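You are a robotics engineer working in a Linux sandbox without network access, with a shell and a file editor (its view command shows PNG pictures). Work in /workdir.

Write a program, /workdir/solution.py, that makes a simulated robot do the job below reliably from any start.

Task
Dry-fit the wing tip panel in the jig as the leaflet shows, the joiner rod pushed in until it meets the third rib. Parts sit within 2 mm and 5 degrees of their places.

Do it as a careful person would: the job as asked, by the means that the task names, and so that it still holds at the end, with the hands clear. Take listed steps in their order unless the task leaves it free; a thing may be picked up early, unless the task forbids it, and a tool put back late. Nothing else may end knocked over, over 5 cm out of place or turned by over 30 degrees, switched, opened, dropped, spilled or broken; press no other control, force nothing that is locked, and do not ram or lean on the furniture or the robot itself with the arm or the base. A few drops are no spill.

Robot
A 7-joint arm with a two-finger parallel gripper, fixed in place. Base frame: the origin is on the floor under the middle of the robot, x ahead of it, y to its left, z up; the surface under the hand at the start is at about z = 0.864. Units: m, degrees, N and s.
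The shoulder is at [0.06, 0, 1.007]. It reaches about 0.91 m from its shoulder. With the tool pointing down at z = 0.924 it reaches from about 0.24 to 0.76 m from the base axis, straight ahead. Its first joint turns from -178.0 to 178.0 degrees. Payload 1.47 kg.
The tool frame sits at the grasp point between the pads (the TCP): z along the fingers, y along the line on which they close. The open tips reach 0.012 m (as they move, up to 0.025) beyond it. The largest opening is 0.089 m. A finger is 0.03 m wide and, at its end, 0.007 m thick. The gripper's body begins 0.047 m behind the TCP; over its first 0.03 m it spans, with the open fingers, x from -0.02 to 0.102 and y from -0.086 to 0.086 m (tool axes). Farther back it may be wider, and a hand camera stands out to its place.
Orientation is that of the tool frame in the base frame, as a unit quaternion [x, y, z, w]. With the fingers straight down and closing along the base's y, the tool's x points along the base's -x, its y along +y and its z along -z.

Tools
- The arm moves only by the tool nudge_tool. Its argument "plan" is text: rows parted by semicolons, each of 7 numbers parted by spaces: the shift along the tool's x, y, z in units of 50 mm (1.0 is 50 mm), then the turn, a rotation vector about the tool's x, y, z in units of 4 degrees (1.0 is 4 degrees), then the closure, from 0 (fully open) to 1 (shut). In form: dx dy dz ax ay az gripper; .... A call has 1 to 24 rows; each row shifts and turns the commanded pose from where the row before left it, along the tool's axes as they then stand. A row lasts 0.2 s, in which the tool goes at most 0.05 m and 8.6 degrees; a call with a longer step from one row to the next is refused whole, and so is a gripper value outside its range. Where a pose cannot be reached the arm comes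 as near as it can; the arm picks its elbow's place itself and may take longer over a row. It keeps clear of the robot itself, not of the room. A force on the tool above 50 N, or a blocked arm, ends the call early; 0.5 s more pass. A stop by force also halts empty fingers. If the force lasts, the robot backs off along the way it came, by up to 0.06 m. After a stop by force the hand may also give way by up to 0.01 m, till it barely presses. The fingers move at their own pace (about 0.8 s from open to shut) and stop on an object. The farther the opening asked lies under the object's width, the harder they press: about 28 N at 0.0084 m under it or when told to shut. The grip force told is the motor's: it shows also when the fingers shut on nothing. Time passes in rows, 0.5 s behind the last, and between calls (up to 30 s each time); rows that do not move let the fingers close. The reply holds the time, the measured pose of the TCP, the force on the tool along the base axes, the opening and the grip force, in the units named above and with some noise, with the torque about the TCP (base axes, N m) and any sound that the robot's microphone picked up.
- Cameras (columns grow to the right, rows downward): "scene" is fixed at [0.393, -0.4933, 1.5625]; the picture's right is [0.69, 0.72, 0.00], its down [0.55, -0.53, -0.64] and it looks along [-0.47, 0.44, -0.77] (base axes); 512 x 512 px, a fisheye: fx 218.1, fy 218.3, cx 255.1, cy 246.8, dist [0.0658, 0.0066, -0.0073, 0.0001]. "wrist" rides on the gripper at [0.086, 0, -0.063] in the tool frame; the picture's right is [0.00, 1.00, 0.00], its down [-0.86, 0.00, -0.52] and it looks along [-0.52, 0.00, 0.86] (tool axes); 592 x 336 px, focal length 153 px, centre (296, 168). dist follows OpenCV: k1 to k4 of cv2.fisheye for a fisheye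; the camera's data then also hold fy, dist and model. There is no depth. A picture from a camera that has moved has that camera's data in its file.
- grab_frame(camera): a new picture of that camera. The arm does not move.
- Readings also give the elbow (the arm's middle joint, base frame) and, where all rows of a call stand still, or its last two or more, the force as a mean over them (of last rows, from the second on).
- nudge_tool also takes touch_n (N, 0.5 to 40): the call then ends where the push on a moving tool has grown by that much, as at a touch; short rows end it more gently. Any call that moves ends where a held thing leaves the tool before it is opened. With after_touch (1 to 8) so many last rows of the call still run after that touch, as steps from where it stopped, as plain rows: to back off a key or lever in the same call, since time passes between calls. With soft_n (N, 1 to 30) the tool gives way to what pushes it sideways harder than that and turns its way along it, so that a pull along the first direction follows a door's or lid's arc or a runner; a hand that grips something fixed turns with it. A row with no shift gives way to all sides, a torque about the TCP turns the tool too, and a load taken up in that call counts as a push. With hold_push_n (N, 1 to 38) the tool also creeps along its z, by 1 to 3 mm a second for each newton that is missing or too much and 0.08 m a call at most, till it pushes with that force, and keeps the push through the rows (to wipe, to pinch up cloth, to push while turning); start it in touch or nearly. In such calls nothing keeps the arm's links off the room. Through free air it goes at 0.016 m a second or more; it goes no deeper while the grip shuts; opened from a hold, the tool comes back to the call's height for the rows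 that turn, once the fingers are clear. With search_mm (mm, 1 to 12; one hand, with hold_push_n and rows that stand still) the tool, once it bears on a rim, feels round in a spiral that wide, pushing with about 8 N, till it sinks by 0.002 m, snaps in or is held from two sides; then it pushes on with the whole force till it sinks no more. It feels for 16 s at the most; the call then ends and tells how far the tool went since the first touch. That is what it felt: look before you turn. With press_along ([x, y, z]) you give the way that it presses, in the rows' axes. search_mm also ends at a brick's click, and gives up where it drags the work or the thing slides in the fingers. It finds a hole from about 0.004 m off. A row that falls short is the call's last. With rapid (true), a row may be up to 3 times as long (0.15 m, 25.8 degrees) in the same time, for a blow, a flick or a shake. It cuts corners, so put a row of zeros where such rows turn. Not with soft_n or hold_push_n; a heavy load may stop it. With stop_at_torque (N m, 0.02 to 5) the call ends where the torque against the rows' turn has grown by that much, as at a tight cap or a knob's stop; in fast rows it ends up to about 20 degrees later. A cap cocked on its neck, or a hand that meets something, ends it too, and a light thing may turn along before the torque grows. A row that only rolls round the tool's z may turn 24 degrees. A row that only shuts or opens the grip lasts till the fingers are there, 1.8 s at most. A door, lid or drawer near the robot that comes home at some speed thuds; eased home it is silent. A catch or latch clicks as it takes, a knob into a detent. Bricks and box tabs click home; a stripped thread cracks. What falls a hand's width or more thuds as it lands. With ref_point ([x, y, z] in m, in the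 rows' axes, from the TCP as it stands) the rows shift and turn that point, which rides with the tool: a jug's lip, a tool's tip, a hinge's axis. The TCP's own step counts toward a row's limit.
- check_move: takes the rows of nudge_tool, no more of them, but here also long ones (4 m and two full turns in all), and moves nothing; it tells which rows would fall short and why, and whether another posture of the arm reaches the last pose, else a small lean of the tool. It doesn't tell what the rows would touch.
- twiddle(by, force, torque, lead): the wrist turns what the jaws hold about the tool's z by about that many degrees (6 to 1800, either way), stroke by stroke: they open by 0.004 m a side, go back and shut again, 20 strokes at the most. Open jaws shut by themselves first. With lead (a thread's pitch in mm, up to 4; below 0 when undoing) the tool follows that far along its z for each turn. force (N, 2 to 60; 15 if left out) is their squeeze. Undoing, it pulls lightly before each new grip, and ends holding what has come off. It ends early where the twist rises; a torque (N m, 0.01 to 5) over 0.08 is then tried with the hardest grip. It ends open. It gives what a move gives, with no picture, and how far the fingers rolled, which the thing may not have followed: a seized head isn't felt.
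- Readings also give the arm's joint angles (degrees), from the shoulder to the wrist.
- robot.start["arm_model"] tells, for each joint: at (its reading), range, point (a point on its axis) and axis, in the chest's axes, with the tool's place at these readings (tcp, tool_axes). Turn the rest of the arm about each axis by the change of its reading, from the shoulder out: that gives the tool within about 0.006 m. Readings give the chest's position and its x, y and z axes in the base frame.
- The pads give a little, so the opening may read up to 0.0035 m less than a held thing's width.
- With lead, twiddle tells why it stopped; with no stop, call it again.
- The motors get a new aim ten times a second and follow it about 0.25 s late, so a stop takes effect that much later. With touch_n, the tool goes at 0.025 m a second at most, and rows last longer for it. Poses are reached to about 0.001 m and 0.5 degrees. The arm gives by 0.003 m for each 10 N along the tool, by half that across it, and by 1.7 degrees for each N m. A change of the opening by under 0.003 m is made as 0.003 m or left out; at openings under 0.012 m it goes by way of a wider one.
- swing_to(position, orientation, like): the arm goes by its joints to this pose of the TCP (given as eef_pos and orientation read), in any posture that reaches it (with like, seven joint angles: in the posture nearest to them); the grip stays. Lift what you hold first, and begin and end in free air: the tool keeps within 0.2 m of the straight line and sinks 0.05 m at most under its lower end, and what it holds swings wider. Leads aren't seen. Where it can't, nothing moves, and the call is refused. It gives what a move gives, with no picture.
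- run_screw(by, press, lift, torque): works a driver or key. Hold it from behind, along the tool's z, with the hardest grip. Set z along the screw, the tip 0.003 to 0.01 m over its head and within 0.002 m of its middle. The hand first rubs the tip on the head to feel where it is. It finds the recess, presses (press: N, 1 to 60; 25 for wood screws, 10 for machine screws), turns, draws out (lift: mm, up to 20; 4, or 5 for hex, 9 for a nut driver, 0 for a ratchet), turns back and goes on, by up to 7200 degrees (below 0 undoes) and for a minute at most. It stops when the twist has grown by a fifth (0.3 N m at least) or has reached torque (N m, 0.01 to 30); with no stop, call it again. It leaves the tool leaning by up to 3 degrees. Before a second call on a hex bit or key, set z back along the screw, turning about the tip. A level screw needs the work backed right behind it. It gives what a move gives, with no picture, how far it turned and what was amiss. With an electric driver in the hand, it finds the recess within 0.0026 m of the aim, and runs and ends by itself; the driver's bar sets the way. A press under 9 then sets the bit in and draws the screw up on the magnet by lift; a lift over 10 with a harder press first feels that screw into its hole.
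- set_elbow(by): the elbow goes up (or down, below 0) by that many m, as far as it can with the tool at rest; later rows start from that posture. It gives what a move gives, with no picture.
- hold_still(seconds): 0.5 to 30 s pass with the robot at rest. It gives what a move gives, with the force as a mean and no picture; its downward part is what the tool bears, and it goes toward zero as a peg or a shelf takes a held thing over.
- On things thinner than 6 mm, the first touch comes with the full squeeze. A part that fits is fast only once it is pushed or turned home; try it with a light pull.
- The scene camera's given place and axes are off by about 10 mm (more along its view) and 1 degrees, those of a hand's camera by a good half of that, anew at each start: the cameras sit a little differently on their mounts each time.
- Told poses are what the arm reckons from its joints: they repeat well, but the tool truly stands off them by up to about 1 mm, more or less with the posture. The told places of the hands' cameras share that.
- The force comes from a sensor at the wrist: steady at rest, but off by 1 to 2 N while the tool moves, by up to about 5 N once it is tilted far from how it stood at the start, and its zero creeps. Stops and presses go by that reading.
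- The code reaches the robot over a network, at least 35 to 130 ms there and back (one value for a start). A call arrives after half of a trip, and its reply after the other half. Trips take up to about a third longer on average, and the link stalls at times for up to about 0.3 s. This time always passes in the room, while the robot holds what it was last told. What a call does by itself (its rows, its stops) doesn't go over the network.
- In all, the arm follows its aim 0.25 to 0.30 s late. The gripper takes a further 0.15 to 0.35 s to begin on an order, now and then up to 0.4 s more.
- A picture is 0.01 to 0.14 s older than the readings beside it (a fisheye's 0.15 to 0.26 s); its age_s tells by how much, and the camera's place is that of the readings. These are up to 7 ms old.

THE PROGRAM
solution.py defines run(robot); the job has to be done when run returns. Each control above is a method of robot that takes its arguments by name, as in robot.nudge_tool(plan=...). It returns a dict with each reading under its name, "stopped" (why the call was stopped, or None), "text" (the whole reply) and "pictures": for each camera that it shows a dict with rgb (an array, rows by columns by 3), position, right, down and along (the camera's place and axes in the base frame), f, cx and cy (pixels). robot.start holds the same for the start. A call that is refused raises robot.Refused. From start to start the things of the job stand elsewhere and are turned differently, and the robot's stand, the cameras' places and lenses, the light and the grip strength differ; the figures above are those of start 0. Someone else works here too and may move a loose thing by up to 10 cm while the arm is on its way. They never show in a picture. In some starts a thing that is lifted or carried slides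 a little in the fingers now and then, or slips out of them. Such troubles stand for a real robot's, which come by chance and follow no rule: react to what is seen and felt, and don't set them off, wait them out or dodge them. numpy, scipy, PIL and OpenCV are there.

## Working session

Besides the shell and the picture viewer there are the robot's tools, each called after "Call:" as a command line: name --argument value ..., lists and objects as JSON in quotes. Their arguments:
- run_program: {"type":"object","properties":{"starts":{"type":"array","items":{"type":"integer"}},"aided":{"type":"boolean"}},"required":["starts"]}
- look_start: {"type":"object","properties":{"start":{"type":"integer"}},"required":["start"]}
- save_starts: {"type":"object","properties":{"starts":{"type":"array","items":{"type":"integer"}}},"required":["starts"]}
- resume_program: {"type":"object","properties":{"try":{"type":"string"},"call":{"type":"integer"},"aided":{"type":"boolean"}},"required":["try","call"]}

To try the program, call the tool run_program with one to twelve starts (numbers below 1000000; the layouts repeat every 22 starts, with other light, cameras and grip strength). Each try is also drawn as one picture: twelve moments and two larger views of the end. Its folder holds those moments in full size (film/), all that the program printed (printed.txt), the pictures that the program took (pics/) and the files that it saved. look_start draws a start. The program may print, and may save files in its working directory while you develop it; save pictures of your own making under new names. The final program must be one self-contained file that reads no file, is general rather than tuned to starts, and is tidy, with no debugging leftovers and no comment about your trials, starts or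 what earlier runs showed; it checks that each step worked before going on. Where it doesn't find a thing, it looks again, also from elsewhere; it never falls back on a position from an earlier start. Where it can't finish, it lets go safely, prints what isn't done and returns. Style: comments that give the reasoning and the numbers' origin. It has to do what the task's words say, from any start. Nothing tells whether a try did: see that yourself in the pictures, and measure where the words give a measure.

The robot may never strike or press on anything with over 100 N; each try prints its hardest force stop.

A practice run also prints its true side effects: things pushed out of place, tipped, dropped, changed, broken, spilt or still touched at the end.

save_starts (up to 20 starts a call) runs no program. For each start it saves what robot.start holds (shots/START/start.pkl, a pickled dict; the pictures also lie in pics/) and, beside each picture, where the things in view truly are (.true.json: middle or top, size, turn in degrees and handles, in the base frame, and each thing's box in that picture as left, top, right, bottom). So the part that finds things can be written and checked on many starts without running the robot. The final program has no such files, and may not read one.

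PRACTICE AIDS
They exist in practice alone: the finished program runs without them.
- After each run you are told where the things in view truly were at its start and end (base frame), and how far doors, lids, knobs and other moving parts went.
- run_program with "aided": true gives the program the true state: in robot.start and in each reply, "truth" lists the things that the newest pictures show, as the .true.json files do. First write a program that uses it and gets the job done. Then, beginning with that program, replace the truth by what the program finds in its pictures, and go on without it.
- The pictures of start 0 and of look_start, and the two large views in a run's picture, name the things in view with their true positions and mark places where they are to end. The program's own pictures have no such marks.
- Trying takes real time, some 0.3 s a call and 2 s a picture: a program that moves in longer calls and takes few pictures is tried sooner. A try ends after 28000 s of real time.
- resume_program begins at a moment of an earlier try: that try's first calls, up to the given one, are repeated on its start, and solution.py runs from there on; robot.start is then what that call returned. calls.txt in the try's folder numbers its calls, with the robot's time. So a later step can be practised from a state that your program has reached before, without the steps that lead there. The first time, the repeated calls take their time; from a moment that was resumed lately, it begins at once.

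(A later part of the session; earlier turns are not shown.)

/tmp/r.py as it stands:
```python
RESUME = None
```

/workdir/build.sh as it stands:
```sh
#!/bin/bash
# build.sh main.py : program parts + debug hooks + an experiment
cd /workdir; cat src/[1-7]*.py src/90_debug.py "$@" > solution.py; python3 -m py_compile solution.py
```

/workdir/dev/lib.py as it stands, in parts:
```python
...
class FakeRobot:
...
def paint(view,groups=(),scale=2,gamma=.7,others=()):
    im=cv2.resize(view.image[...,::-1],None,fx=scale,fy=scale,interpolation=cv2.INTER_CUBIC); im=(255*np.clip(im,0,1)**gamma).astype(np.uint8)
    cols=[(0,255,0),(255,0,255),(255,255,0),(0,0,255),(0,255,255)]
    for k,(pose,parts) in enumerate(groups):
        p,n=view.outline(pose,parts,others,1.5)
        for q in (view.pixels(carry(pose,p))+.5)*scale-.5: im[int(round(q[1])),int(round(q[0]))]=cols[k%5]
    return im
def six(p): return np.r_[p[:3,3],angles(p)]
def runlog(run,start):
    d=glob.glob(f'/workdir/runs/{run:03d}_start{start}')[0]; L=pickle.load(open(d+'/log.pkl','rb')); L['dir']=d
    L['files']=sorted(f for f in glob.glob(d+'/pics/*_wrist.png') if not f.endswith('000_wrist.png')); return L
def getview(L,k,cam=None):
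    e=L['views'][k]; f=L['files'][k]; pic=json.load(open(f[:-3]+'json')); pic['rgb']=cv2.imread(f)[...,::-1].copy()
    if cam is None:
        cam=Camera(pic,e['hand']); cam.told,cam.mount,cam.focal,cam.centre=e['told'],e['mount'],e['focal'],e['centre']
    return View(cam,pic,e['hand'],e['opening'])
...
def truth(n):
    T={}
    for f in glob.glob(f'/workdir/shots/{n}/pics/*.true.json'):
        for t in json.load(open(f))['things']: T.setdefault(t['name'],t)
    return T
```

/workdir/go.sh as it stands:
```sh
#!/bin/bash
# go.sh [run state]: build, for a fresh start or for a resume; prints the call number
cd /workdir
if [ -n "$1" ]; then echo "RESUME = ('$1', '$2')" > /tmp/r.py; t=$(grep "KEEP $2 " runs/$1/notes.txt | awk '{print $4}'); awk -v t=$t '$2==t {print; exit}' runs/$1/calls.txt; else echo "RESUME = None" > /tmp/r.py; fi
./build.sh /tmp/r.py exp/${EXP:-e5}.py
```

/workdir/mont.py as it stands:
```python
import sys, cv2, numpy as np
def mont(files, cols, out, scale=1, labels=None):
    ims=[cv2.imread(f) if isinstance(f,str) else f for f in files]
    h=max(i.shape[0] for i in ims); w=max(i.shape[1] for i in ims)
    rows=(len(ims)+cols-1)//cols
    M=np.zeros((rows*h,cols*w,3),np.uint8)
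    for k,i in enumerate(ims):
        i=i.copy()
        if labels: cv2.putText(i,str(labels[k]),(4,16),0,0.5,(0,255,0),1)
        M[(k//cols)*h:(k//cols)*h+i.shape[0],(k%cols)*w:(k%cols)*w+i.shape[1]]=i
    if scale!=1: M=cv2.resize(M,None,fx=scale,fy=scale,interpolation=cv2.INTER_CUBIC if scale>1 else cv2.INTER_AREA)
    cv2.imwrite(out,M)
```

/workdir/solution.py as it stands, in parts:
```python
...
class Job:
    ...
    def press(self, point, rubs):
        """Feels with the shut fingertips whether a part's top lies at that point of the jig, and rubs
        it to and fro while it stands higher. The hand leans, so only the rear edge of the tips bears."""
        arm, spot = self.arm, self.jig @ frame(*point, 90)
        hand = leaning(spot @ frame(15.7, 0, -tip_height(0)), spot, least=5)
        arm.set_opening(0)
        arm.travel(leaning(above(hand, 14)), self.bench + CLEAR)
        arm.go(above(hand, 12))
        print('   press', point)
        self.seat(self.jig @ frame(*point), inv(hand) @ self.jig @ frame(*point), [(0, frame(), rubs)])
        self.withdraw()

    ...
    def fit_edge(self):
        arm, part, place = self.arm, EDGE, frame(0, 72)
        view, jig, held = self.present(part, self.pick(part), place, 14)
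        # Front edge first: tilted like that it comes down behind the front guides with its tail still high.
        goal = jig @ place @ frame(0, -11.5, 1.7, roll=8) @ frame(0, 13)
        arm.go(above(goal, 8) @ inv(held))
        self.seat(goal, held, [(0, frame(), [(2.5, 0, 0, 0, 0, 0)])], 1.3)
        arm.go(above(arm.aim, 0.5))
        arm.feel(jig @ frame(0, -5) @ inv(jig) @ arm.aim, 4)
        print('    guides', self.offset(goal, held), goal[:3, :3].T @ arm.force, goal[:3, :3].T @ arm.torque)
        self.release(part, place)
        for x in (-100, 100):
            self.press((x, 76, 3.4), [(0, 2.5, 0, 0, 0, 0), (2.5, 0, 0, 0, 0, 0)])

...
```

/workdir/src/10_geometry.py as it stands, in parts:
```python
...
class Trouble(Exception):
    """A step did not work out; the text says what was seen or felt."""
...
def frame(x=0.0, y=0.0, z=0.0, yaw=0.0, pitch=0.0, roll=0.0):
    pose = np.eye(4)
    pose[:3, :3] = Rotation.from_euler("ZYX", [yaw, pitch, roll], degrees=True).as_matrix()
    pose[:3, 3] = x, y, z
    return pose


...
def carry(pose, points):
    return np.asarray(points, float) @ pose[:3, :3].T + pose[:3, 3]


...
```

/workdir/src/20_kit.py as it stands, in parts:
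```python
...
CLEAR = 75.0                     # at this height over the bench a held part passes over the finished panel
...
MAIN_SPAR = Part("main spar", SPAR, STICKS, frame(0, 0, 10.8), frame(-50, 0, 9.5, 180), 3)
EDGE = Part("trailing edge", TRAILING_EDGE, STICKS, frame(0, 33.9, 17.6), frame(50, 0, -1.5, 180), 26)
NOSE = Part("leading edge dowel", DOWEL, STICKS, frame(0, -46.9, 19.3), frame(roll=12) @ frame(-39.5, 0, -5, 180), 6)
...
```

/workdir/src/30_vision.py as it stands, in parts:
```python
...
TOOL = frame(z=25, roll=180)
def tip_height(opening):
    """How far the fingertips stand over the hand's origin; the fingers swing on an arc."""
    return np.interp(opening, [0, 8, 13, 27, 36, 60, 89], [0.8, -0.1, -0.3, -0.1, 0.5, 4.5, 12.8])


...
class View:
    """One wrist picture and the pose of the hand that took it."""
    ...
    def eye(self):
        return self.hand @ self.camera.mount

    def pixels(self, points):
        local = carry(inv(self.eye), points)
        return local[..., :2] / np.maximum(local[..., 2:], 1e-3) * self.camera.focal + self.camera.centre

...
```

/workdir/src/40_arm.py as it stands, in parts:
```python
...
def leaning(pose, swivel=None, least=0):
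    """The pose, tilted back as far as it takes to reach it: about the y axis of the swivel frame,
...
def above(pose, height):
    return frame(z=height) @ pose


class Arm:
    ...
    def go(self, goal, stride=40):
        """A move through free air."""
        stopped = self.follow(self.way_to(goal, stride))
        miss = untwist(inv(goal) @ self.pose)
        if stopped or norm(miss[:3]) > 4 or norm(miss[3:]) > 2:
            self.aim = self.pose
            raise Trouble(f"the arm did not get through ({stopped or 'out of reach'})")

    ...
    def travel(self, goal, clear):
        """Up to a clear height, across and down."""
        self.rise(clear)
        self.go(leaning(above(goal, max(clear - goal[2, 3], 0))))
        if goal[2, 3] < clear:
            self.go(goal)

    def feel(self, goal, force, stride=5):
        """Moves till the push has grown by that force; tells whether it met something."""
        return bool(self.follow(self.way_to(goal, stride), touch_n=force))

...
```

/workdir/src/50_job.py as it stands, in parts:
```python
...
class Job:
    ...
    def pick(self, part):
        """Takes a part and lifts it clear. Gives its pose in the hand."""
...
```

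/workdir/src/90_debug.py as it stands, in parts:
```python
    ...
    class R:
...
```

Call:
run_program --starts '[1,2,3,4,5,6,7,9]' --aided true

```text
start 1: the program ran to its end; ended at 96 s after 61 calls; force stops 1, the hardest at 50 N; side effects: none; picture: runs/021_start1/film.png
truly, at the start (base frame, m): slotted main spar middle [0.308, 0.372, 0.884], turned -48.0 degrees; notched trailing edge middle [0.333, 0.395, 0.886], turned -48.0 degrees; bored root rib middle [0.664, 0.244, 0.886], turned -30.0 degrees; bored root rib middle [0.591, 0.286, 0.886], turned -30.0 degrees; outer rib middle [0.567, 0.3, 0.886], turned -30.0 degrees; outer rib middle [0.615, 0.272, 0.886], turned -30.0 degrees; outer rib middle [0.64, 0.258, 0.886], turned -30.0 degrees; outer rib middle [0.688, 0.23, 0.886], turned -30.0 degrees; slotted tip block middle [0.112, 0.791, 0.877], turned 35.0 degrees; leading edge dowel middle [0.273, 0.34, 0.883], turned -48.0 degrees; square top spar middle [0.29, 0.356, 0.883], turned -48.0 degrees; carbon joiner rod middle [0.069, 0.554, 0.884], turned -38.0 degrees
truly, at the end (base frame, m): slotted main spar middle [0.385, 0.499, 0.889], turned -45.0 degrees; notched trailing edge middle [0.461, 0.575, 0.884], turned -45.0 degrees; bored root rib middle [0.664, 0.244, 0.886], turned -30.0 degrees; bored root rib middle [0.591, 0.286, 0.886], turned -30.0 degrees; outer rib middle [0.567, 0.3, 0.886], turned -30.0 degrees; outer rib middle [0.615, 0.272, 0.886], turned -30.0 degrees; outer rib middle [0.64, 0.258, 0.886], turned -30.0 degrees; outer rib middle [0.688, 0.23, 0.886], turned -30.0 degrees; slotted tip block middle [0.112, 0.791, 0.877], turned 35.0 degrees; leading edge dowel middle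 [0.273, 0.34, 0.883], turned -47.0 degrees; square top spar middle [0.29, 0.356, 0.883], turned -47.0 degrees; carbon joiner rod middle [0.069, 0.554, 0.884], turned -38.0 degrees; wing panel leaflet middle [0.611, 0.653, 1.179], turned -46.0 degrees; upper right workbench drawer middle [0.354, 0.47, 0.72], slid to 0.0 (shut 0.0, open 0.3); stick rest middle [0.306, 0.371, 0.873], turned -47.0 degrees; waxed paper carton middle [0.686, 0.502, 0.889], turned -51.0 degrees
truly, parts that move: upper right workbench drawer slides from 0 (shut) to 300 (open) mm: 0 at the start, 0 to 0 on the way, 0 at the end
Trouble('the arm did not get through (stopped in row 1: the force on the tool passed its limit at 50 N (the readings are from after the stop); the commanded pose is now the measured one)')

start 2: the program ran to its end; ended at 89 s after 61 calls; force stops 0; side effects: wj leaflet is still touched; picture: runs/021_start2/film.png
truly, at the start (base frame, m): slotted main spar middle [0.197, 0.34, 0.884], turned -48.0 degrees; notched trailing edge middle [0.223, 0.362, 0.886], turned -48.0 degrees; bored root rib middle [0.528, 0.238, 0.886], turned -36.0 degrees; bored root rib middle [0.46, 0.288, 0.886], turned -36.0 degrees; outer rib middle [0.437, 0.304, 0.886], turned -36.0 degrees; outer rib middle [0.483, 0.271, 0.886], turned -36.0 degrees; outer rib middle [0.506, 0.255, 0.886], turned -36.0 degrees; outer rib middle [0.551, 0.222, 0.886], turned -36.0 degrees; slotted tip block middle [0.075, 0.724, 0.877], turned 169.0 degrees; leading edge dowel middle [0.162, 0.308, 0.883], turned -48.0 degrees; square top spar middle [0.179, 0.324, 0.883], turned -48.0 degrees; carbon joiner rod middle [0.018, 0.508, 0.884], turned -59.0 degrees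; stick rest middle [0.196, 0.338, 0.873], turned -48.0 degrees; wing panel leaflet middle [0.524, 0.61, 1.179], turned -45.0 degrees; joiner rest middle [0.018, 0.509, 0.873], turned -59.0 degrees; rib holder middle [0.493, 0.261, 0.872], turned -36.0 degrees
truly, at the end (base frame, m): slotted main spar middle [0.279, 0.463, 0.889], turned -45.0 degrees; notched trailing edge middle [0.355, 0.539, 0.884], turned -45.0 degrees; bored root rib middle [0.528, 0.238, 0.886], turned -36.0 degrees; bored root rib middle [0.46, 0.288, 0.886], turned -36.0 degrees; outer rib middle [0.437, 0.304, 0.886], turned -36.0 degrees; outer rib middle [0.483, 0.271, 0.886], turned -36.0 degrees; outer rib middle [0.506, 0.255, 0.886], turned -36.0 degrees; outer rib middle [0.551, 0.222, 0.886], turned -36.0 degrees; slotted tip block middle [0.075, 0.724, 0.877], turned 169.0 degrees; leading edge dowel middle [0.161, 0.308, 0.883], turned -49.0 degrees; square top spar middle [0.179, 0.324, 0.883], turned -49.0 degrees; wing panel leaflet middle [0.527, 0.614, 1.181], turned -45.0 degrees; upper right workbench drawer middle [0.248, 0.434, 0.72], slid to 0.0 (shut 0.0, open 0.3); stick rest middle [0.195, 0.338, 0.873], turned -49.0 degrees; waxed paper carton middle [0.58, 0.467, 0.889], turned -51.0 degrees; balsa sheet middle [0.103, 0.909, 0.872], turned -43.0 degrees
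truly, parts that move: upper right workbench drawer slides from 0 (shut) to 300 (open) mm: 0 at the start, 0 to 0 on the way, 0 at the end; lower right workbench drawer slides from 0 (shut) to 300 (open) mm: 0 at the start, 0 to 0 on the way, 0 at the end
Trouble('the arm did not get through (out of reach)')

start 3: the program ran to its end; ended at 99 s after 65 calls; force stops 0; side effects: wj leaflet is still touched; picture: runs/021_start3/film.png
truly, at the start (base frame, m): slotted main spar middle [0.116, 0.417, 0.884], turned -47.0 degrees; notched trailing edge middle [0.14, 0.44, 0.886], turned -47.0 degrees; bored root rib middle [0.479, 0.205, 0.886], turned -27.0 degrees; bored root rib middle [0.404, 0.243, 0.886], turned -27.0 degrees; outer rib middle [0.379, 0.256, 0.886], turned -27.0 degrees; outer rib middle [0.429, 0.231, 0.886], turned -27.0 degrees; outer rib middle [0.454, 0.218, 0.886], turned -27.0 degrees; outer rib middle [0.504, 0.193, 0.886], turned -27.0 degrees; slotted tip block middle [0.039, 0.669, 0.877], turned -143.0 degrees; leading edge dowel middle [0.081, 0.384, 0.883], turned -47.0 degrees; square top spar middle [0.098, 0.4, 0.883], turned -47.0 degrees; carbon joiner rod middle [-0.094, 0.614, 0.884], turned -58.0 degrees; rib holder middle [0.44, 0.222, 0.872], turned -27.0 degrees; wing panel leaflet middle [0.476, 0.646, 1.179], turned -45.0 degrees; waxed paper carton middle [0.544, 0.502, 0.889], turned -51.0 degrees; stick rest middle [0.114, 0.416, 0.873], turned -47.0 degrees
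truly, at the end (base frame, m): slotted main spar middle [0.244, 0.499, 0.889], turned -45.0 degrees; notched trailing edge middle [0.32, 0.574, 0.886], turned -45.0 degrees; bored root rib middle [0.479, 0.205, 0.886], turned -27.0 degrees; bored root rib middle [0.404, 0.243, 0.886], turned -27.0 degrees; outer rib middle [0.379, 0.256, 0.886], turned -27.0 degrees; outer rib middle [0.429, 0.231, 0.886], turned -27.0 degrees; outer rib middle [0.454, 0.218, 0.886], turned -27.0 degrees; outer rib middle [0.504, 0.193, 0.886], turned -27.0 degrees; slotted tip block middle [0.039, 0.669, 0.877], turned -143.0 degrees; leading edge dowel middle [0.082, 0.384, 0.883], turned -46.0 degrees; square top spar middle [0.098, 0.401, 0.883], turned -46.0 degrees; carbon joiner rod middle [-0.094, 0.614, 0.884], turned -58.0 degrees; wing panel leaflet middle [0.487, 0.654, 1.181], turned -45.0 degrees; stick rest middle [0.114, 0.416, 0.873], turned -46.0 degrees; balsa sheet middle [0.068, 0.945, 0.872], turned -43.0 degrees; joiner rest middle [-0.093, 0.614, 0.873], turned -58.0 degrees
Trouble('the arm did not get through (out of reach)')

start 4: the program ran to its end; ended at 90 s after 61 calls; force stops 0; side effects: wj leaflet is still touched; picture: runs/021_start4/film.png
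truly, at the start (base frame, m): slotted main spar middle [0.257, 0.366, 0.884], turned -48.0 degrees; notched trailing edge middle [0.282, 0.388, 0.886], turned -48.0 degrees; bored root rib middle [0.544, 0.17, 0.886], turned -29.0 degrees; bored root rib middle [0.471, 0.211, 0.886], turned -29.0 degrees; outer rib middle [0.446, 0.224, 0.886], turned -29.0 degrees; outer rib middle [0.495, 0.197, 0.886], turned -29.0 degrees; outer rib middle [0.52, 0.184, 0.886], turned -29.0 degrees; outer rib middle [0.569, 0.157, 0.886], turned -29.0 degrees; slotted tip block middle [0.195, 0.66, 0.877], turned -43.0 degrees; leading edge dowel middle [0.222, 0.334, 0.883], turned -48.0 degrees; square top spar middle [0.239, 0.349, 0.883], turned -48.0 degrees; carbon joiner rod middle [0.058, 0.522, 0.884], turned -27.0 degrees; stick rest middle [0.255, 0.364, 0.873], turned -48.0 degrees; joiner rest middle [0.058, 0.523, 0.873], turned -27.0 degrees
truly, at the end (base frame, m): slotted main spar middle [0.35, 0.464, 0.889], turned -45.0 degrees; notched trailing edge middle [0.426, 0.539, 0.884], turned -45.0 degrees; bored root rib middle [0.544, 0.17, 0.886], turned -29.0 degrees; bored root rib middle [0.471, 0.211, 0.886], turned -29.0 degrees; outer rib middle [0.446, 0.224, 0.886], turned -29.0 degrees; outer rib middle [0.495, 0.197, 0.886], turned -29.0 degrees; outer rib middle [0.52, 0.184, 0.886], turned -29.0 degrees; outer rib middle [0.569, 0.157, 0.886], turned -29.0 degrees; slotted tip block middle [0.195, 0.66, 0.877], turned -43.0 degrees; leading edge dowel middle [0.222, 0.334, 0.883], turned -48.0 degrees; square top spar middle [0.239, 0.349, 0.883], turned -48.0 degrees; carbon joiner rod middle [0.058, 0.522, 0.884], turned -27.0 degrees;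 wing panel leaflet middle [0.594, 0.62, 1.182], turned -45.0 degrees; stick rest middle [0.255, 0.364, 0.873], turned -48.0 degrees; joiner rest middle [0.058, 0.523, 0.873], turned -27.0 degrees; balsa sheet middle [0.174, 0.909, 0.872], turned -43.0 degrees
Trouble('the arm did not get through (out of reach)')

start 5: the program ran to its end; ended at 98 s after 69 calls; force stops 0; side effects: wj leaflet is still touched; picture: runs/021_start5/film.png
truly, at the start (base frame, m): slotted main spar middle [0.152, 0.383, 0.884], turned -38.0 degrees; notched trailing edge middle [0.173, 0.409, 0.886], turned -38.0 degrees; bored root rib middle [0.449, 0.129, 0.886], turned -65.0 degrees; bored root rib middle [0.414, 0.206, 0.886], turned -65.0 degrees; outer rib middle [0.402, 0.231, 0.886], turned -65.0 degrees; outer rib middle [0.425, 0.18, 0.886], turned -65.0 degrees; outer rib middle [0.437, 0.155, 0.886], turned -65.0 degrees; outer rib middle [0.46, 0.104, 0.886], turned -65.0 degrees; slotted tip block middle [0.07, 0.71, 0.877], turned -160.0 degrees; leading edge dowel middle [0.122, 0.346, 0.883], turned -38.0 degrees; square top spar middle [0.137, 0.364, 0.883], turned -38.0 degrees; carbon joiner rod middle [-0.051, 0.564, 0.884], turned -29.0 degrees; rib holder middle [0.429, 0.166, 0.872], turned -65.0 degrees
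truly, at the end (base frame, m): slotted main spar middle [0.279, 0.464, 0.889], turned -45.0 degrees; notched trailing edge middle [0.355, 0.539, 0.884], turned -45.0 degrees; bored root rib middle [0.449, 0.129, 0.886], turned -65.0 degrees; bored root rib middle [0.414, 0.206, 0.886], turned -65.0 degrees; outer rib middle [0.402, 0.231, 0.886], turned -65.0 degrees; outer rib middle [0.425, 0.18, 0.886], turned -65.0 degrees; outer rib middle [0.437, 0.155, 0.886], turned -65.0 degrees; outer rib middle [0.46, 0.104, 0.886], turned -65.0 degrees; slotted tip block middle [0.07, 0.71, 0.877], turned -160.0 degrees; leading edge dowel middle [0.123, 0.346, 0.883], turned -38.0 degrees; square top spar middle [0.138, 0.365, 0.883], turned -38.0 degrees; carbon joiner rod middle [-0.051, 0.564, 0.884], turned -29.0 degrees; wing panel leaflet middle [0.523, 0.62, 1.182], turned -45.0 degrees; stick rest middle [0.152, 0.382, 0.873], turned -38.0 degrees; waxed paper carton middle [0.58, 0.467, 0.889], turned -51.0 degrees; balsa sheet middle [0.103, 0.909, 0.872], turned -43.0 degrees
Trouble('the arm did not get through (out of reach)')

start 6: the program ran to its end; ended at 87 s after 59 calls; force stops 1, the hardest at 50 N; side effects: none; picture: runs/021_start6/film.png
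truly, at the start (base frame, m): slotted main spar middle [0.153, 0.453, 0.884], turned -38.0 degrees; notched trailing edge middle [0.174, 0.48, 0.886], turned -38.0 degrees; bored root rib middle [0.409, 0.267, 0.886], turned -48.0 degrees; bored root rib middle [0.353, 0.33, 0.886], turned -48.0 degrees; outer rib middle [0.334, 0.351, 0.886], turned -48.0 degrees; outer rib middle [0.371, 0.309, 0.886], turned -48.0 degrees; outer rib middle [0.39, 0.288, 0.886], turned -48.0 degrees; outer rib middle [0.427, 0.246, 0.886], turned -48.0 degrees; slotted tip block middle [0.032, 0.757, 0.877], turned 6.0 degrees; leading edge dowel middle [0.124, 0.416, 0.883], turned -38.0 degrees; square top spar middle [0.139, 0.434, 0.883], turned -38.0 degrees; carbon joiner rod middle [-0.068, 0.633, 0.884], turned -38.0 degrees; stick rest middle [0.152, 0.452, 0.873], turned -38.0 degrees; joiner rest middle [-0.068, 0.633, 0.873], turned -38.0 degrees; rib holder middle [0.379, 0.297, 0.872], turned -48.0 degrees; wing panel leaflet middle [0.476, 0.717, 1.179], turned -45.0 degrees
truly, at the end (base frame, m): slotted main spar middle [0.243, 0.57, 0.889], turned -45.0 degrees; notched trailing edge middle [0.319, 0.645, 0.884], turned -45.0 degrees; bored root rib middle [0.409, 0.267, 0.886], turned -48.0 degrees; bored root rib middle [0.353, 0.33, 0.886], turned -48.0 degrees; outer rib middle [0.334, 0.351, 0.886], turned -48.0 degrees; outer rib middle [0.371, 0.309, 0.886], turned -48.0 degrees; outer rib middle [0.39, 0.288, 0.886], turned -48.0 degrees; outer rib middle [0.427, 0.246, 0.886], turned -48.0 degrees; slotted tip block middle [0.032, 0.757, 0.877], turned 6.0 degrees; leading edge dowel middle [0.124, 0.416, 0.883], turned -38.0 degrees; square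 top spar middle [0.139, 0.434, 0.883], turned -38.0 degrees; carbon joiner rod middle [-0.068, 0.633, 0.884], turned -38.0 degrees; wing panel leaflet middle [0.476, 0.717, 1.179], turned -45.0 degrees; stick rest middle [0.152, 0.452, 0.873], turned -38.0 degrees; waxed paper carton middle [0.544, 0.573, 0.889], turned -51.0 degrees; joiner rest middle [-0.068, 0.633, 0.873], turned -38.0 degrees
Trouble('the arm did not get through (stopped in row 1: the force on the tool passed its limit at 50 N (the readings are from after the stop); the commanded pose is now the measured one)')

start 7: the program ran to its end; ended at 90 s after 61 calls; force stops 0; side effects: wj leaflet is still touched; picture: runs/021_start7/film.png
truly, at the start (base frame, m): slotted main spar middle [0.127, 0.395, 0.884], turned -44.0 degrees; notched trailing edge middle [0.151, 0.419, 0.886], turned -44.0 degrees; bored root rib middle [0.379, 0.196, 0.886], turned -54.0 degrees; bored root rib middle [0.33, 0.264, 0.886], turned -54.0 degrees; outer rib middle [0.314, 0.287, 0.886], turned -54.0 degrees; outer rib middle [0.347, 0.241, 0.886], turned -54.0 degrees; outer rib middle [0.363, 0.219, 0.886], turned -54.0 degrees; outer rib middle [0.396, 0.173, 0.886], turned -54.0 degrees; slotted tip block middle [0.05, 0.731, 0.877], turned 116.0 degrees; leading edge dowel middle [0.094, 0.361, 0.883], turned -44.0 degrees; square top spar middle [0.11, 0.378, 0.883], turned -44.0 degrees; carbon joiner rod middle [-0.061, 0.588, 0.884], turned -23.0 degrees; stick rest middle [0.126, 0.393, 0.873], turned -44.0 degrees; joiner rest middle [-0.061, 0.589, 0.873], turned -23.0 degrees; wing panel leaflet middle [0.476, 0.646, 1.179], turned -45.0 degrees; upper right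 workbench drawer middle [0.213, 0.469, 0.72], slid to 0.0 (shut 0.0, open 0.3)
truly, at the end (base frame, m): slotted main spar middle [0.244, 0.498, 0.889], turned -45.0 degrees; notched trailing edge middle [0.32, 0.574, 0.884], turned -45.0 degrees; bored root rib middle [0.379, 0.196, 0.886], turned -54.0 degrees; bored root rib middle [0.33, 0.264, 0.886], turned -54.0 degrees; outer rib middle [0.314, 0.287, 0.886], turned -54.0 degrees; outer rib middle [0.347, 0.241, 0.886], turned -54.0 degrees; outer rib middle [0.363, 0.219, 0.886], turned -54.0 degrees; outer rib middle [0.396, 0.173, 0.886], turned -54.0 degrees; slotted tip block middle [0.05, 0.731, 0.877], turned 116.0 degrees; leading edge dowel middle [0.094, 0.361, 0.883], turned -44.0 degrees; square top spar middle [0.111, 0.378, 0.883], turned -44.0 degrees; carbon joiner rod middle [-0.061, 0.588, 0.884], turned -23.0 degrees; wing panel leaflet middle [0.489, 0.655, 1.182], turned -45.0 degrees; stick rest middle [0.126, 0.394, 0.873], turned -44.0 degrees; upper right workbench drawer middle [0.213, 0.469, 0.72], slid to 0.0 (shut 0.0, open 0.3); waxed paper carton middle [0.544, 0.502, 0.889], turned -51.0 degrees
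truly, parts that move: upper right workbench drawer slides from 0 (shut) to 300 (open) mm: 0 at the start, 0 to 0 on the way, 0 at the end; lower right workbench drawer slides from 0 (shut) to 300 (open) mm: 0 at the start, 0 to 0 on the way, 0 at the end
Trouble('the arm did not get through (out of reach)')

start 9: the program ran to its end; ended at 97 s after 63 calls; force stops 1, the hardest at 50 N; side effects: none; picture: runs/021_start9/film.png
truly, at the start (base frame, m): slotted main spar middle [0.289, 0.392, 0.884], turned -52.0 degrees; notched trailing edge middle [0.315, 0.413, 0.886], turned -52.0 degrees; bored root rib middle [0.582, 0.19, 0.886], turned -27.0 degrees; bored root rib middle [0.507, 0.228, 0.886], turned -27.0 degrees; outer rib middle [0.482, 0.241, 0.886], turned -27.0 degrees; outer rib middle [0.532, 0.216, 0.886], turned -27.0 degrees; outer rib middle [0.557, 0.203, 0.886], turned -27.0 degrees; outer rib middle [0.607, 0.178, 0.886], turned -27.0 degrees; slotted tip block middle [0.066, 0.771, 0.877], turned -99.0 degrees; leading edge dowel middle [0.251, 0.363, 0.883], turned -52.0 degrees; square top spar middle [0.27, 0.377, 0.883], turned -52.0 degrees; carbon joiner rod middle [0.152, 0.631, 0.884], turned -59.0 degrees; rib holder middle [0.543, 0.207, 0.872], turned -27.0 degrees
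truly, at the end (base frame, m): slotted main spar middle [0.385, 0.499, 0.889], turned -45.0 degrees; notched trailing edge middle [0.46, 0.574, 0.884], turned -45.0 degrees; bored root rib middle [0.507, 0.228, 0.886], turned -27.0 degrees; outer rib middle [0.482, 0.241, 0.886], turned -27.0 degrees; outer rib middle [0.532, 0.216, 0.886], turned -27.0 degrees; slotted tip block middle [0.066, 0.771, 0.877], turned -99.0 degrees; leading edge dowel middle [0.251, 0.362, 0.883], turned -51.0 degrees; square top spar middle [0.27, 0.377, 0.883], turned -51.0 degrees; carbon joiner rod middle [0.152, 0.631, 0.884], turned -59.0 degrees; joiner rest middle [0.153, 0.632, 0.873], turned -59.0 degrees; wing panel leaflet middle [0.619, 0.647, 1.179], turned -45.0 degrees; stick rest middle [0.287, 0.391, 0.873], turned -51.0 degrees; waxed paper carton middle [0.686, 0.502, 0.889], turned -51.0 degrees; balsa sheet middle [0.209, 0.945, 0.872], turned -43.0 degrees; balsa sheet middle [0.207, 0.964, 0.869], turned -44.0 degrees; balsa sheet middle [0.205, 0.983, 0.866], turned -46.0 degrees
Trouble('the arm did not get through (stopped in row 1: the force on the tool passed its limit at 50 N (the readings are from after the stop); the commanded pose is now the measured one)')
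```

```bash
cd /workdir; cat >> dev/lib.py <<'E'
def handof(c):
    T=np.eye(4); T[:3,:3]=Rotation.from_quat(c['orientation']).as_matrix(); T[:3,3]=1000*np.array(c['eef_pos']); return T@inv(TOOL)
E
cat > /tmp/a.py <<'E'
exec(open('/workdir/dev/lib.py').read())
for s in (1,2,3,5,6,9):
    L=runlog(21,s); J=L['jig']; print(s)
    for c in L['calls'][-3:]:
        H=handof(c); print('  ',six(inv(J)@H),J[:3,:3].T@c['contact_force'],H[:3,:3].T@c['torque'],(c['stopped'] or '')[:40])
E
python3 /tmp/a.py; grep -A12 "KEEP spar" runs/021_start3/notes.txt | cut -c1-150; ls runs/021_start1/film
```

```text
1
   [ 49.85  70.73  58.73 179.87   0.04  -7.71] [-0.42  0.   -0.4 ] [-0.01  0.07 -0.01] 
   [-100.19   91.86   58.52   89.66  -12.76    0.82] [-0.36 -0.49 -0.6 ] [-0.06 -0.1  -0.01] 
   [-100.07   93.56   44.34   89.82  -12.95    0.35] [-0.22 -0.92  0.9 ] [-0.07 -0.19 -0.  ] stopped in row 1: the force on the tool 
2
   [ 50.14  71.69  58.63 179.85  -0.13  -7.77] [-0.28  0.14 -0.3 ] [ 0.02  0.05 -0.01] 
   [ 50.14  71.69  58.63 179.85  -0.13  -7.77] [-0.28  0.14 -0.4 ] [ 0.01  0.04 -0.01] 
   [-104.66   88.77   59.28   90.11   -6.88    0.12] [  0.14 -12.3    0.6 ] [ 0.08 -1.32 -0.03] 
3
   [ 50.88  71.62  59.15 179.53  -0.03  -8.18] [ 0.42 -0.    0.4 ] [ 0.01 -0.06  0.  ] 
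   [ 50.83  71.31  58.65 179.54  -0.13  -8.13] [ 0.    0.14 -0.2 ] [ 0.03  0.   -0.01] 
   [-104.2    90.5    60.29   89.78   -7.07    0.28] [  0.73 -12.31   0.8 ] [ 0.   -1.31 -0.07] 
5
   [ 48.57  70.96  57.82 179.83   0.12  -7.5 ] [-0.64 -0.49  0.5 ] [-0.06  0.11  0.  ] 
   [ 48.51  70.98  58.82 179.84  -0.03  -7.56] [-0.64 -0.63  0.7 ] [-0.07  0.1   0.  ] 
   [-104.75   89.2    60.6    89.73   -7.23    0.37] [  0.74 -15.77   2.  ] [ 0.08 -1.68 -0.13] 
6
   [  49.76   72.08   59.14 -179.96    0.1    -7.86] [0. 0. 0.] [0.01 0.01 0.  ] 
   [-100.03   91.57   58.99   89.43  -17.68    1.61] [-0.28 -0.14  0.3 ] [-0.02 -0.01 -0.  ] 
   [-100.62   90.86   29.46   89.65  -16.66    0.61] [ 0.63 -2.76  0.4 ] [ 0.01 -0.24 -0.12] stopped in row 1: the force on the tool 
9
   [ 50.28  71.13  58.93 179.83  -0.37  -7.79] [-0.07 -0.07  0.2 ] [-0.03  0.01  0.  ] 
   [-99.8   91.16  59.02  89.79 -12.8    0.92] [-0.21 -0.07 -0.3 ] [-0.03 -0.02  0.02] 
   [-100.49   93.55   43.82   89.94  -12.77    0.54] [-0.43 -0.42  1.7 ] [-0.08 -0.17  0.03] stopped in row 1: the force on the tool 
KEEP spar t 62.7
trailing edge stand [ 0.69 -0.79  0.79  0.19 -0.24  0.25] 0.88
   part [-0.01  0.02 -0.14  0.   -0.01  0.22] 0.97 [0.05 0.03 0.11 0.24 0.08 0.03]
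   grip 26.0 [ 0.1 -0.1  0.1] [ 0.2  -0.01 -0.21  0.09  0.11 -0.04] on part [ 50.    0.   -1.5 180.    0.    0. ]
   lifted 26.0 [-0.2 -0.1 -0.1]
   in hand [ 0.17 -0.02  0.36 -0.17  0.15  0.18] 0.91 26.0
   jig [ 1.01 -0.39 -0.1   0.08 -0.03 -0.06] 0.93
    down True [ 0.14  0.16  2.66 -0.15  0.25  0.25] [ 0.07  0.06 -0.11] [-0.03  0.    0.01]
      sweep (2.5, 0, 0, 0, 0, 0) False [ 0.07  0.03 -0.31]
    down True [-0.05  0.16  1.41 -0.25  0.21  0.25] [-0.07 -0.06  0.11] [-0.04  0.03 -0.01]
      sweep (2.5, 0, 0, 0, 0, 0) False [-0.78  0.17  2.7 ]
    down True [-0.01  0.09  1.   -0.01 -0.08  0.02] [-0.78  0.36  0.96] [-0.01  0.02 -0.  ]
    guides [-0.08 -1.97  1.84  0.31  0.04 -0.14] [-0.42  0.41 -0.16] [ 0.01  0.02 -0.06]
00_0s.png
01_5s.png
02_18s.png
03_23s.png
04_38s.png
05_44s.png
06_55s.png
07_61s.png
08_72s.png
09_79s.png
10_91s.png
11_96s.png
```

View /workdir/runs/021_start2/film.png

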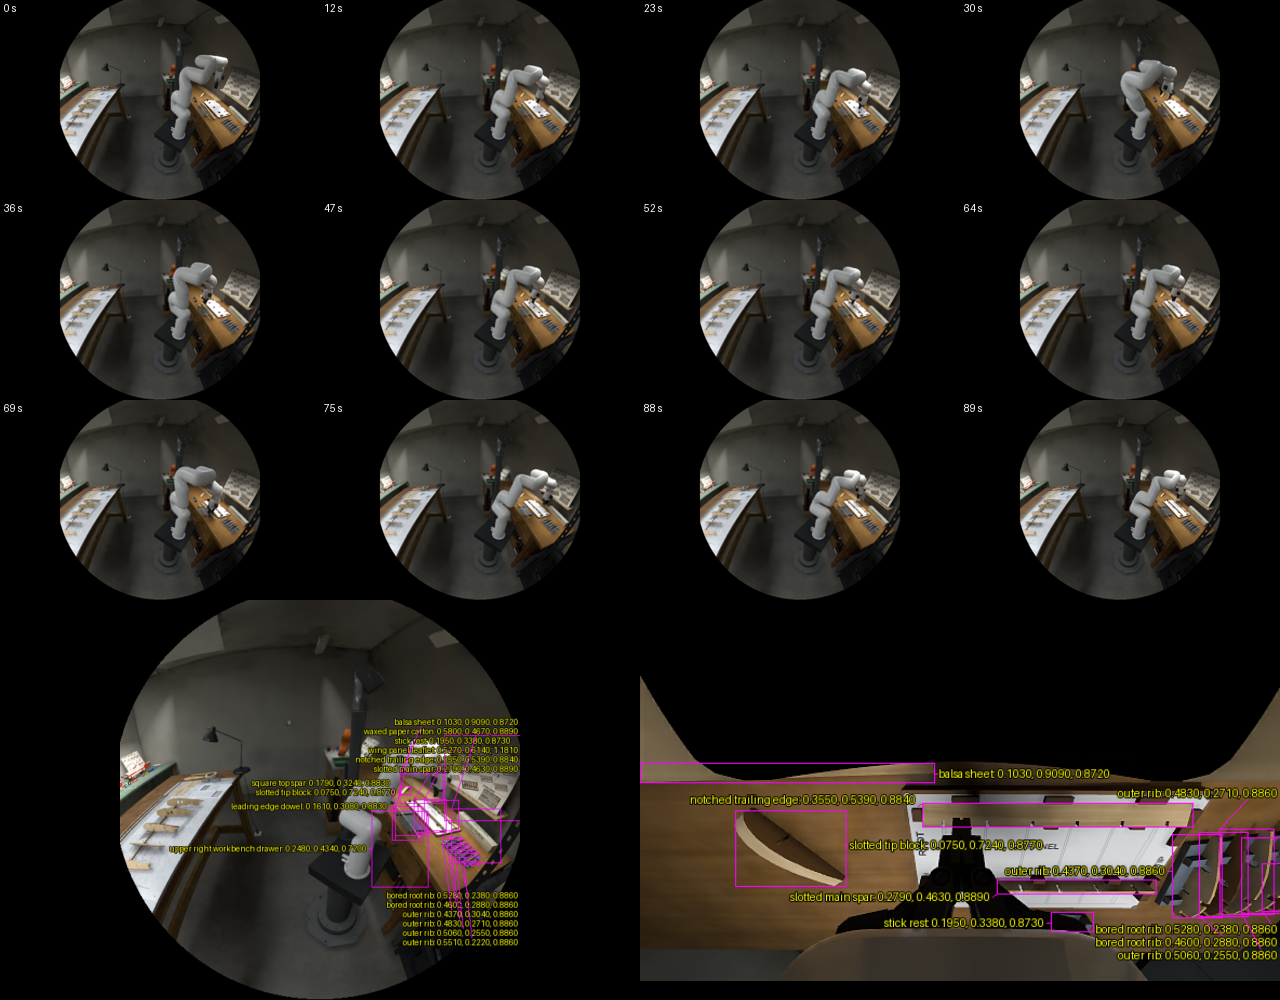

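```bash
cd /workdir; cat > /tmp/a.py <<'E'
exec(open('/workdir/dev/lib.py').read())
ims=[]
for s in (0,2,17,18):
    L=runlog(11,s); J=L['jig']; R=FakeRobot(s); cam=getview(L,5).camera
    v=View(cam,R.start['pictures']['wrist'],handof(R.start),88)
    t=truth(s).get('wing panel leaflet'); 
    if t: print(s,carry(inv(J),1000*np.array(t['centre'])),t['size'],t['foot_top_z'])
    t=truth(s).get('waxed paper carton'); 
    if t: print(s,'carton',carry(inv(J),1000*np.array(t['centre'])))
    im=paint(v,scale=1)
    for y in (140,160,180):
        P=v.pixels(carry(J,[[x,y,154] for x in range(-300,400,20)]))
        for q in P: cv2.circle(im,(int(q[0]),int(q[1])),1,(0,255,0) if y==160 else (255,0,255),-1)
    ims.append(im)
mont(ims,2,'v/a.png',1.5)
E
python3 /tmp/a.py
```

```text
0 [ 60.58 233.5  298.8 ] [0.42, 0.136, 0.29] [1.034, 1.324]
0 carton [210.87 179.56   8.8 ]
2 [ 69.48 241.83 298.8 ] [0.42, 0.136, 0.29] [1.034, 1.324]
17 [ 62.15 233.35 298.8 ] [0.42, 0.136, 0.29] [1.034, 1.324]
```

View /workdir/v/a.png

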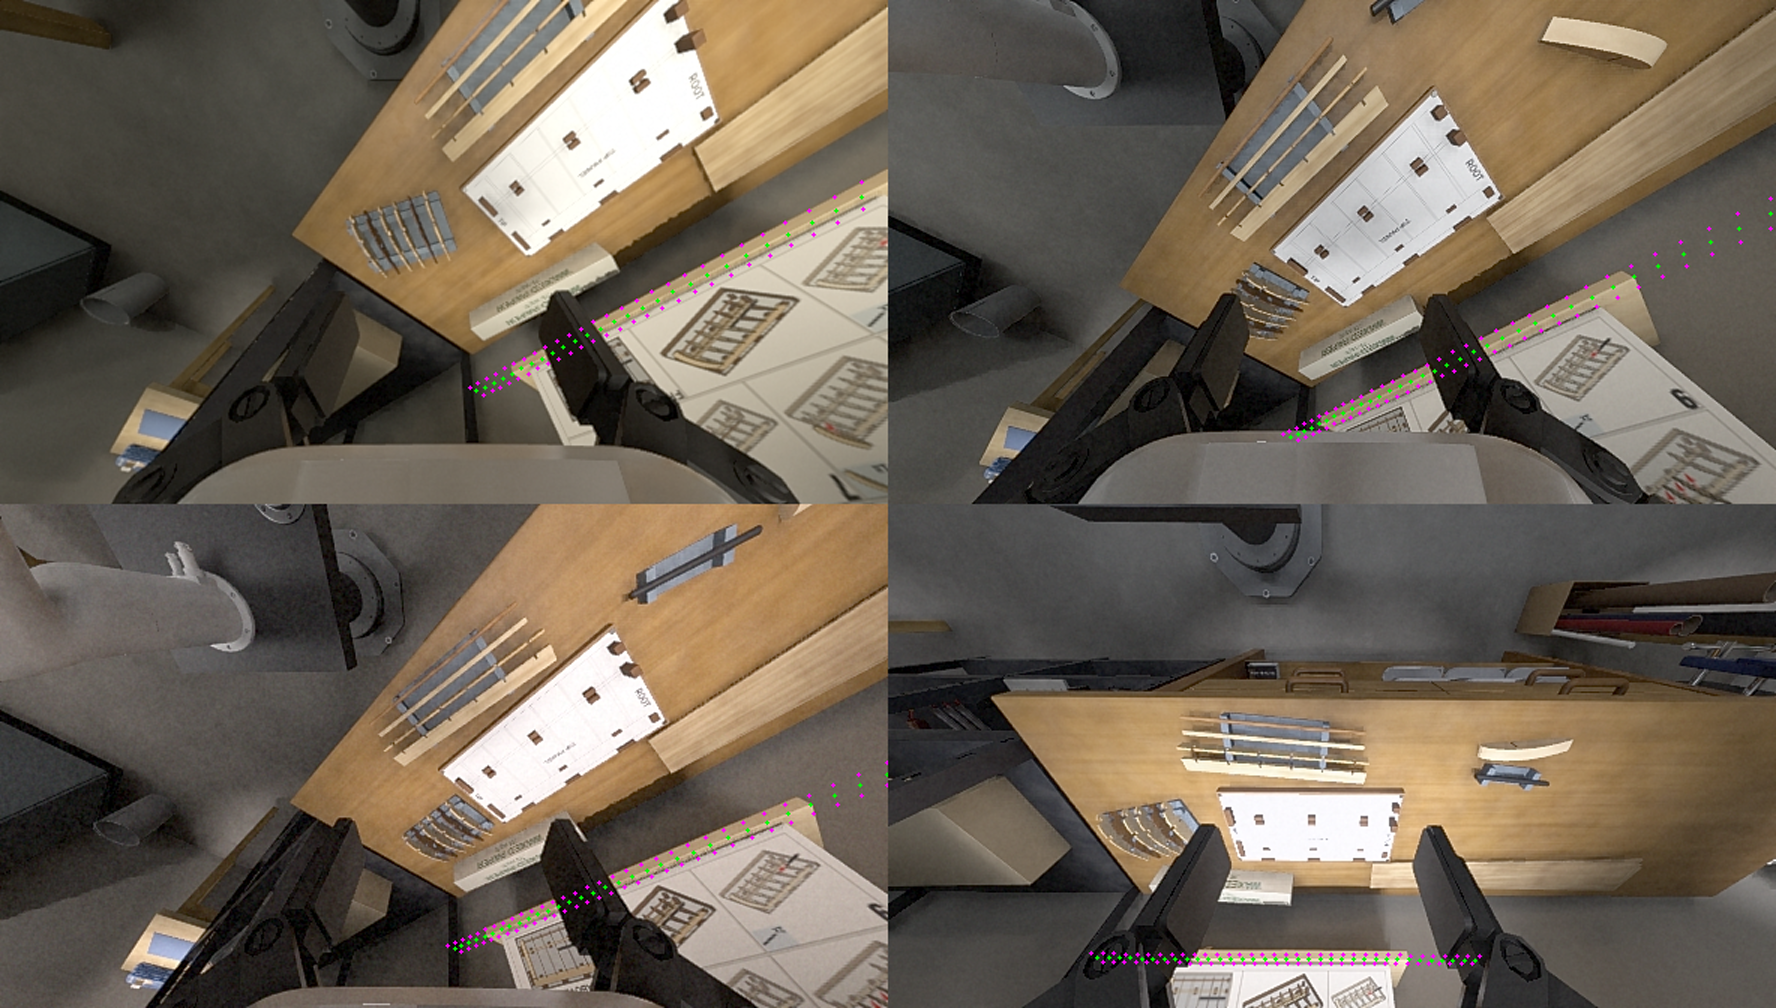

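```bash
cd /workdir; python3 - <<'E'
s=open('src/60_fit.py').read()
s=s.replace("hand = leaning(spot @ frame(15.7, 0, -tip_height(0)), spot, least=5)","hand = leaning(spot @ frame(7, 0, -tip_height(0), 90), spot, least=12)")
s=s.replace('''        arm.travel(leaning(above(hand, 14)), self.bench + CLEAR)
        arm.go(above(hand, 12))
''','''        arm.travel(leaning(above(hand, 14)), self.bench + CLEAR)
        arm.go(above(hand, 9))
''')
s=s.replace('''self.pick(part), place, 14)
        # Front edge first: tilted like that it comes down behind the front guides with its tail still high.
        goal = jig @ place @ frame(0, -11.5, 1.7, roll=8) @ frame(0, 13)
''','''self.pick(part), place @ tilt, 12)
        goal = jig @ place @ tilt
''')
s=s.replace('''place = self.arm, EDGE, frame(0, 72)
''','''place = self.arm, EDGE, frame(0, 72)
        # Front edge first: tilted like that it comes down behind the front guides with its tail still high.
        tilt = frame(0, -11.5, 2.2, roll=7) @ frame(0, 13)
''')
s=s.replace('''0, 0, 0)])], 1.3)
        arm.go(above(arm.aim, 0.5))
''','''0, 0, 0)])], 0.7)
''')
s=s.replace("self.press((x, 76, 3.4)","self.press((x, 75, 3.7)")
open('src/60_fit.py','w').write(s)
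s=open('src/20_kit.py').read()
s=s.replace("frame(50, 0, -1.5, 180), 26)","frame(50, 0, -1.2, 180), 26)")
open('src/20_kit.py','w').write(s)
s=open('src/40_arm.py').read()
s=s.replace('''        if goal[2, 3] < clear:
            self.go(goal)
''','''        if goal[2, 3] < clear and self.feel(goal, 6, 20):
            raise Trouble("the hand met something on its way down")
''')
open('src/40_arm.py','w').write(s)
E
./go.sh
```

```text
(no output)
```

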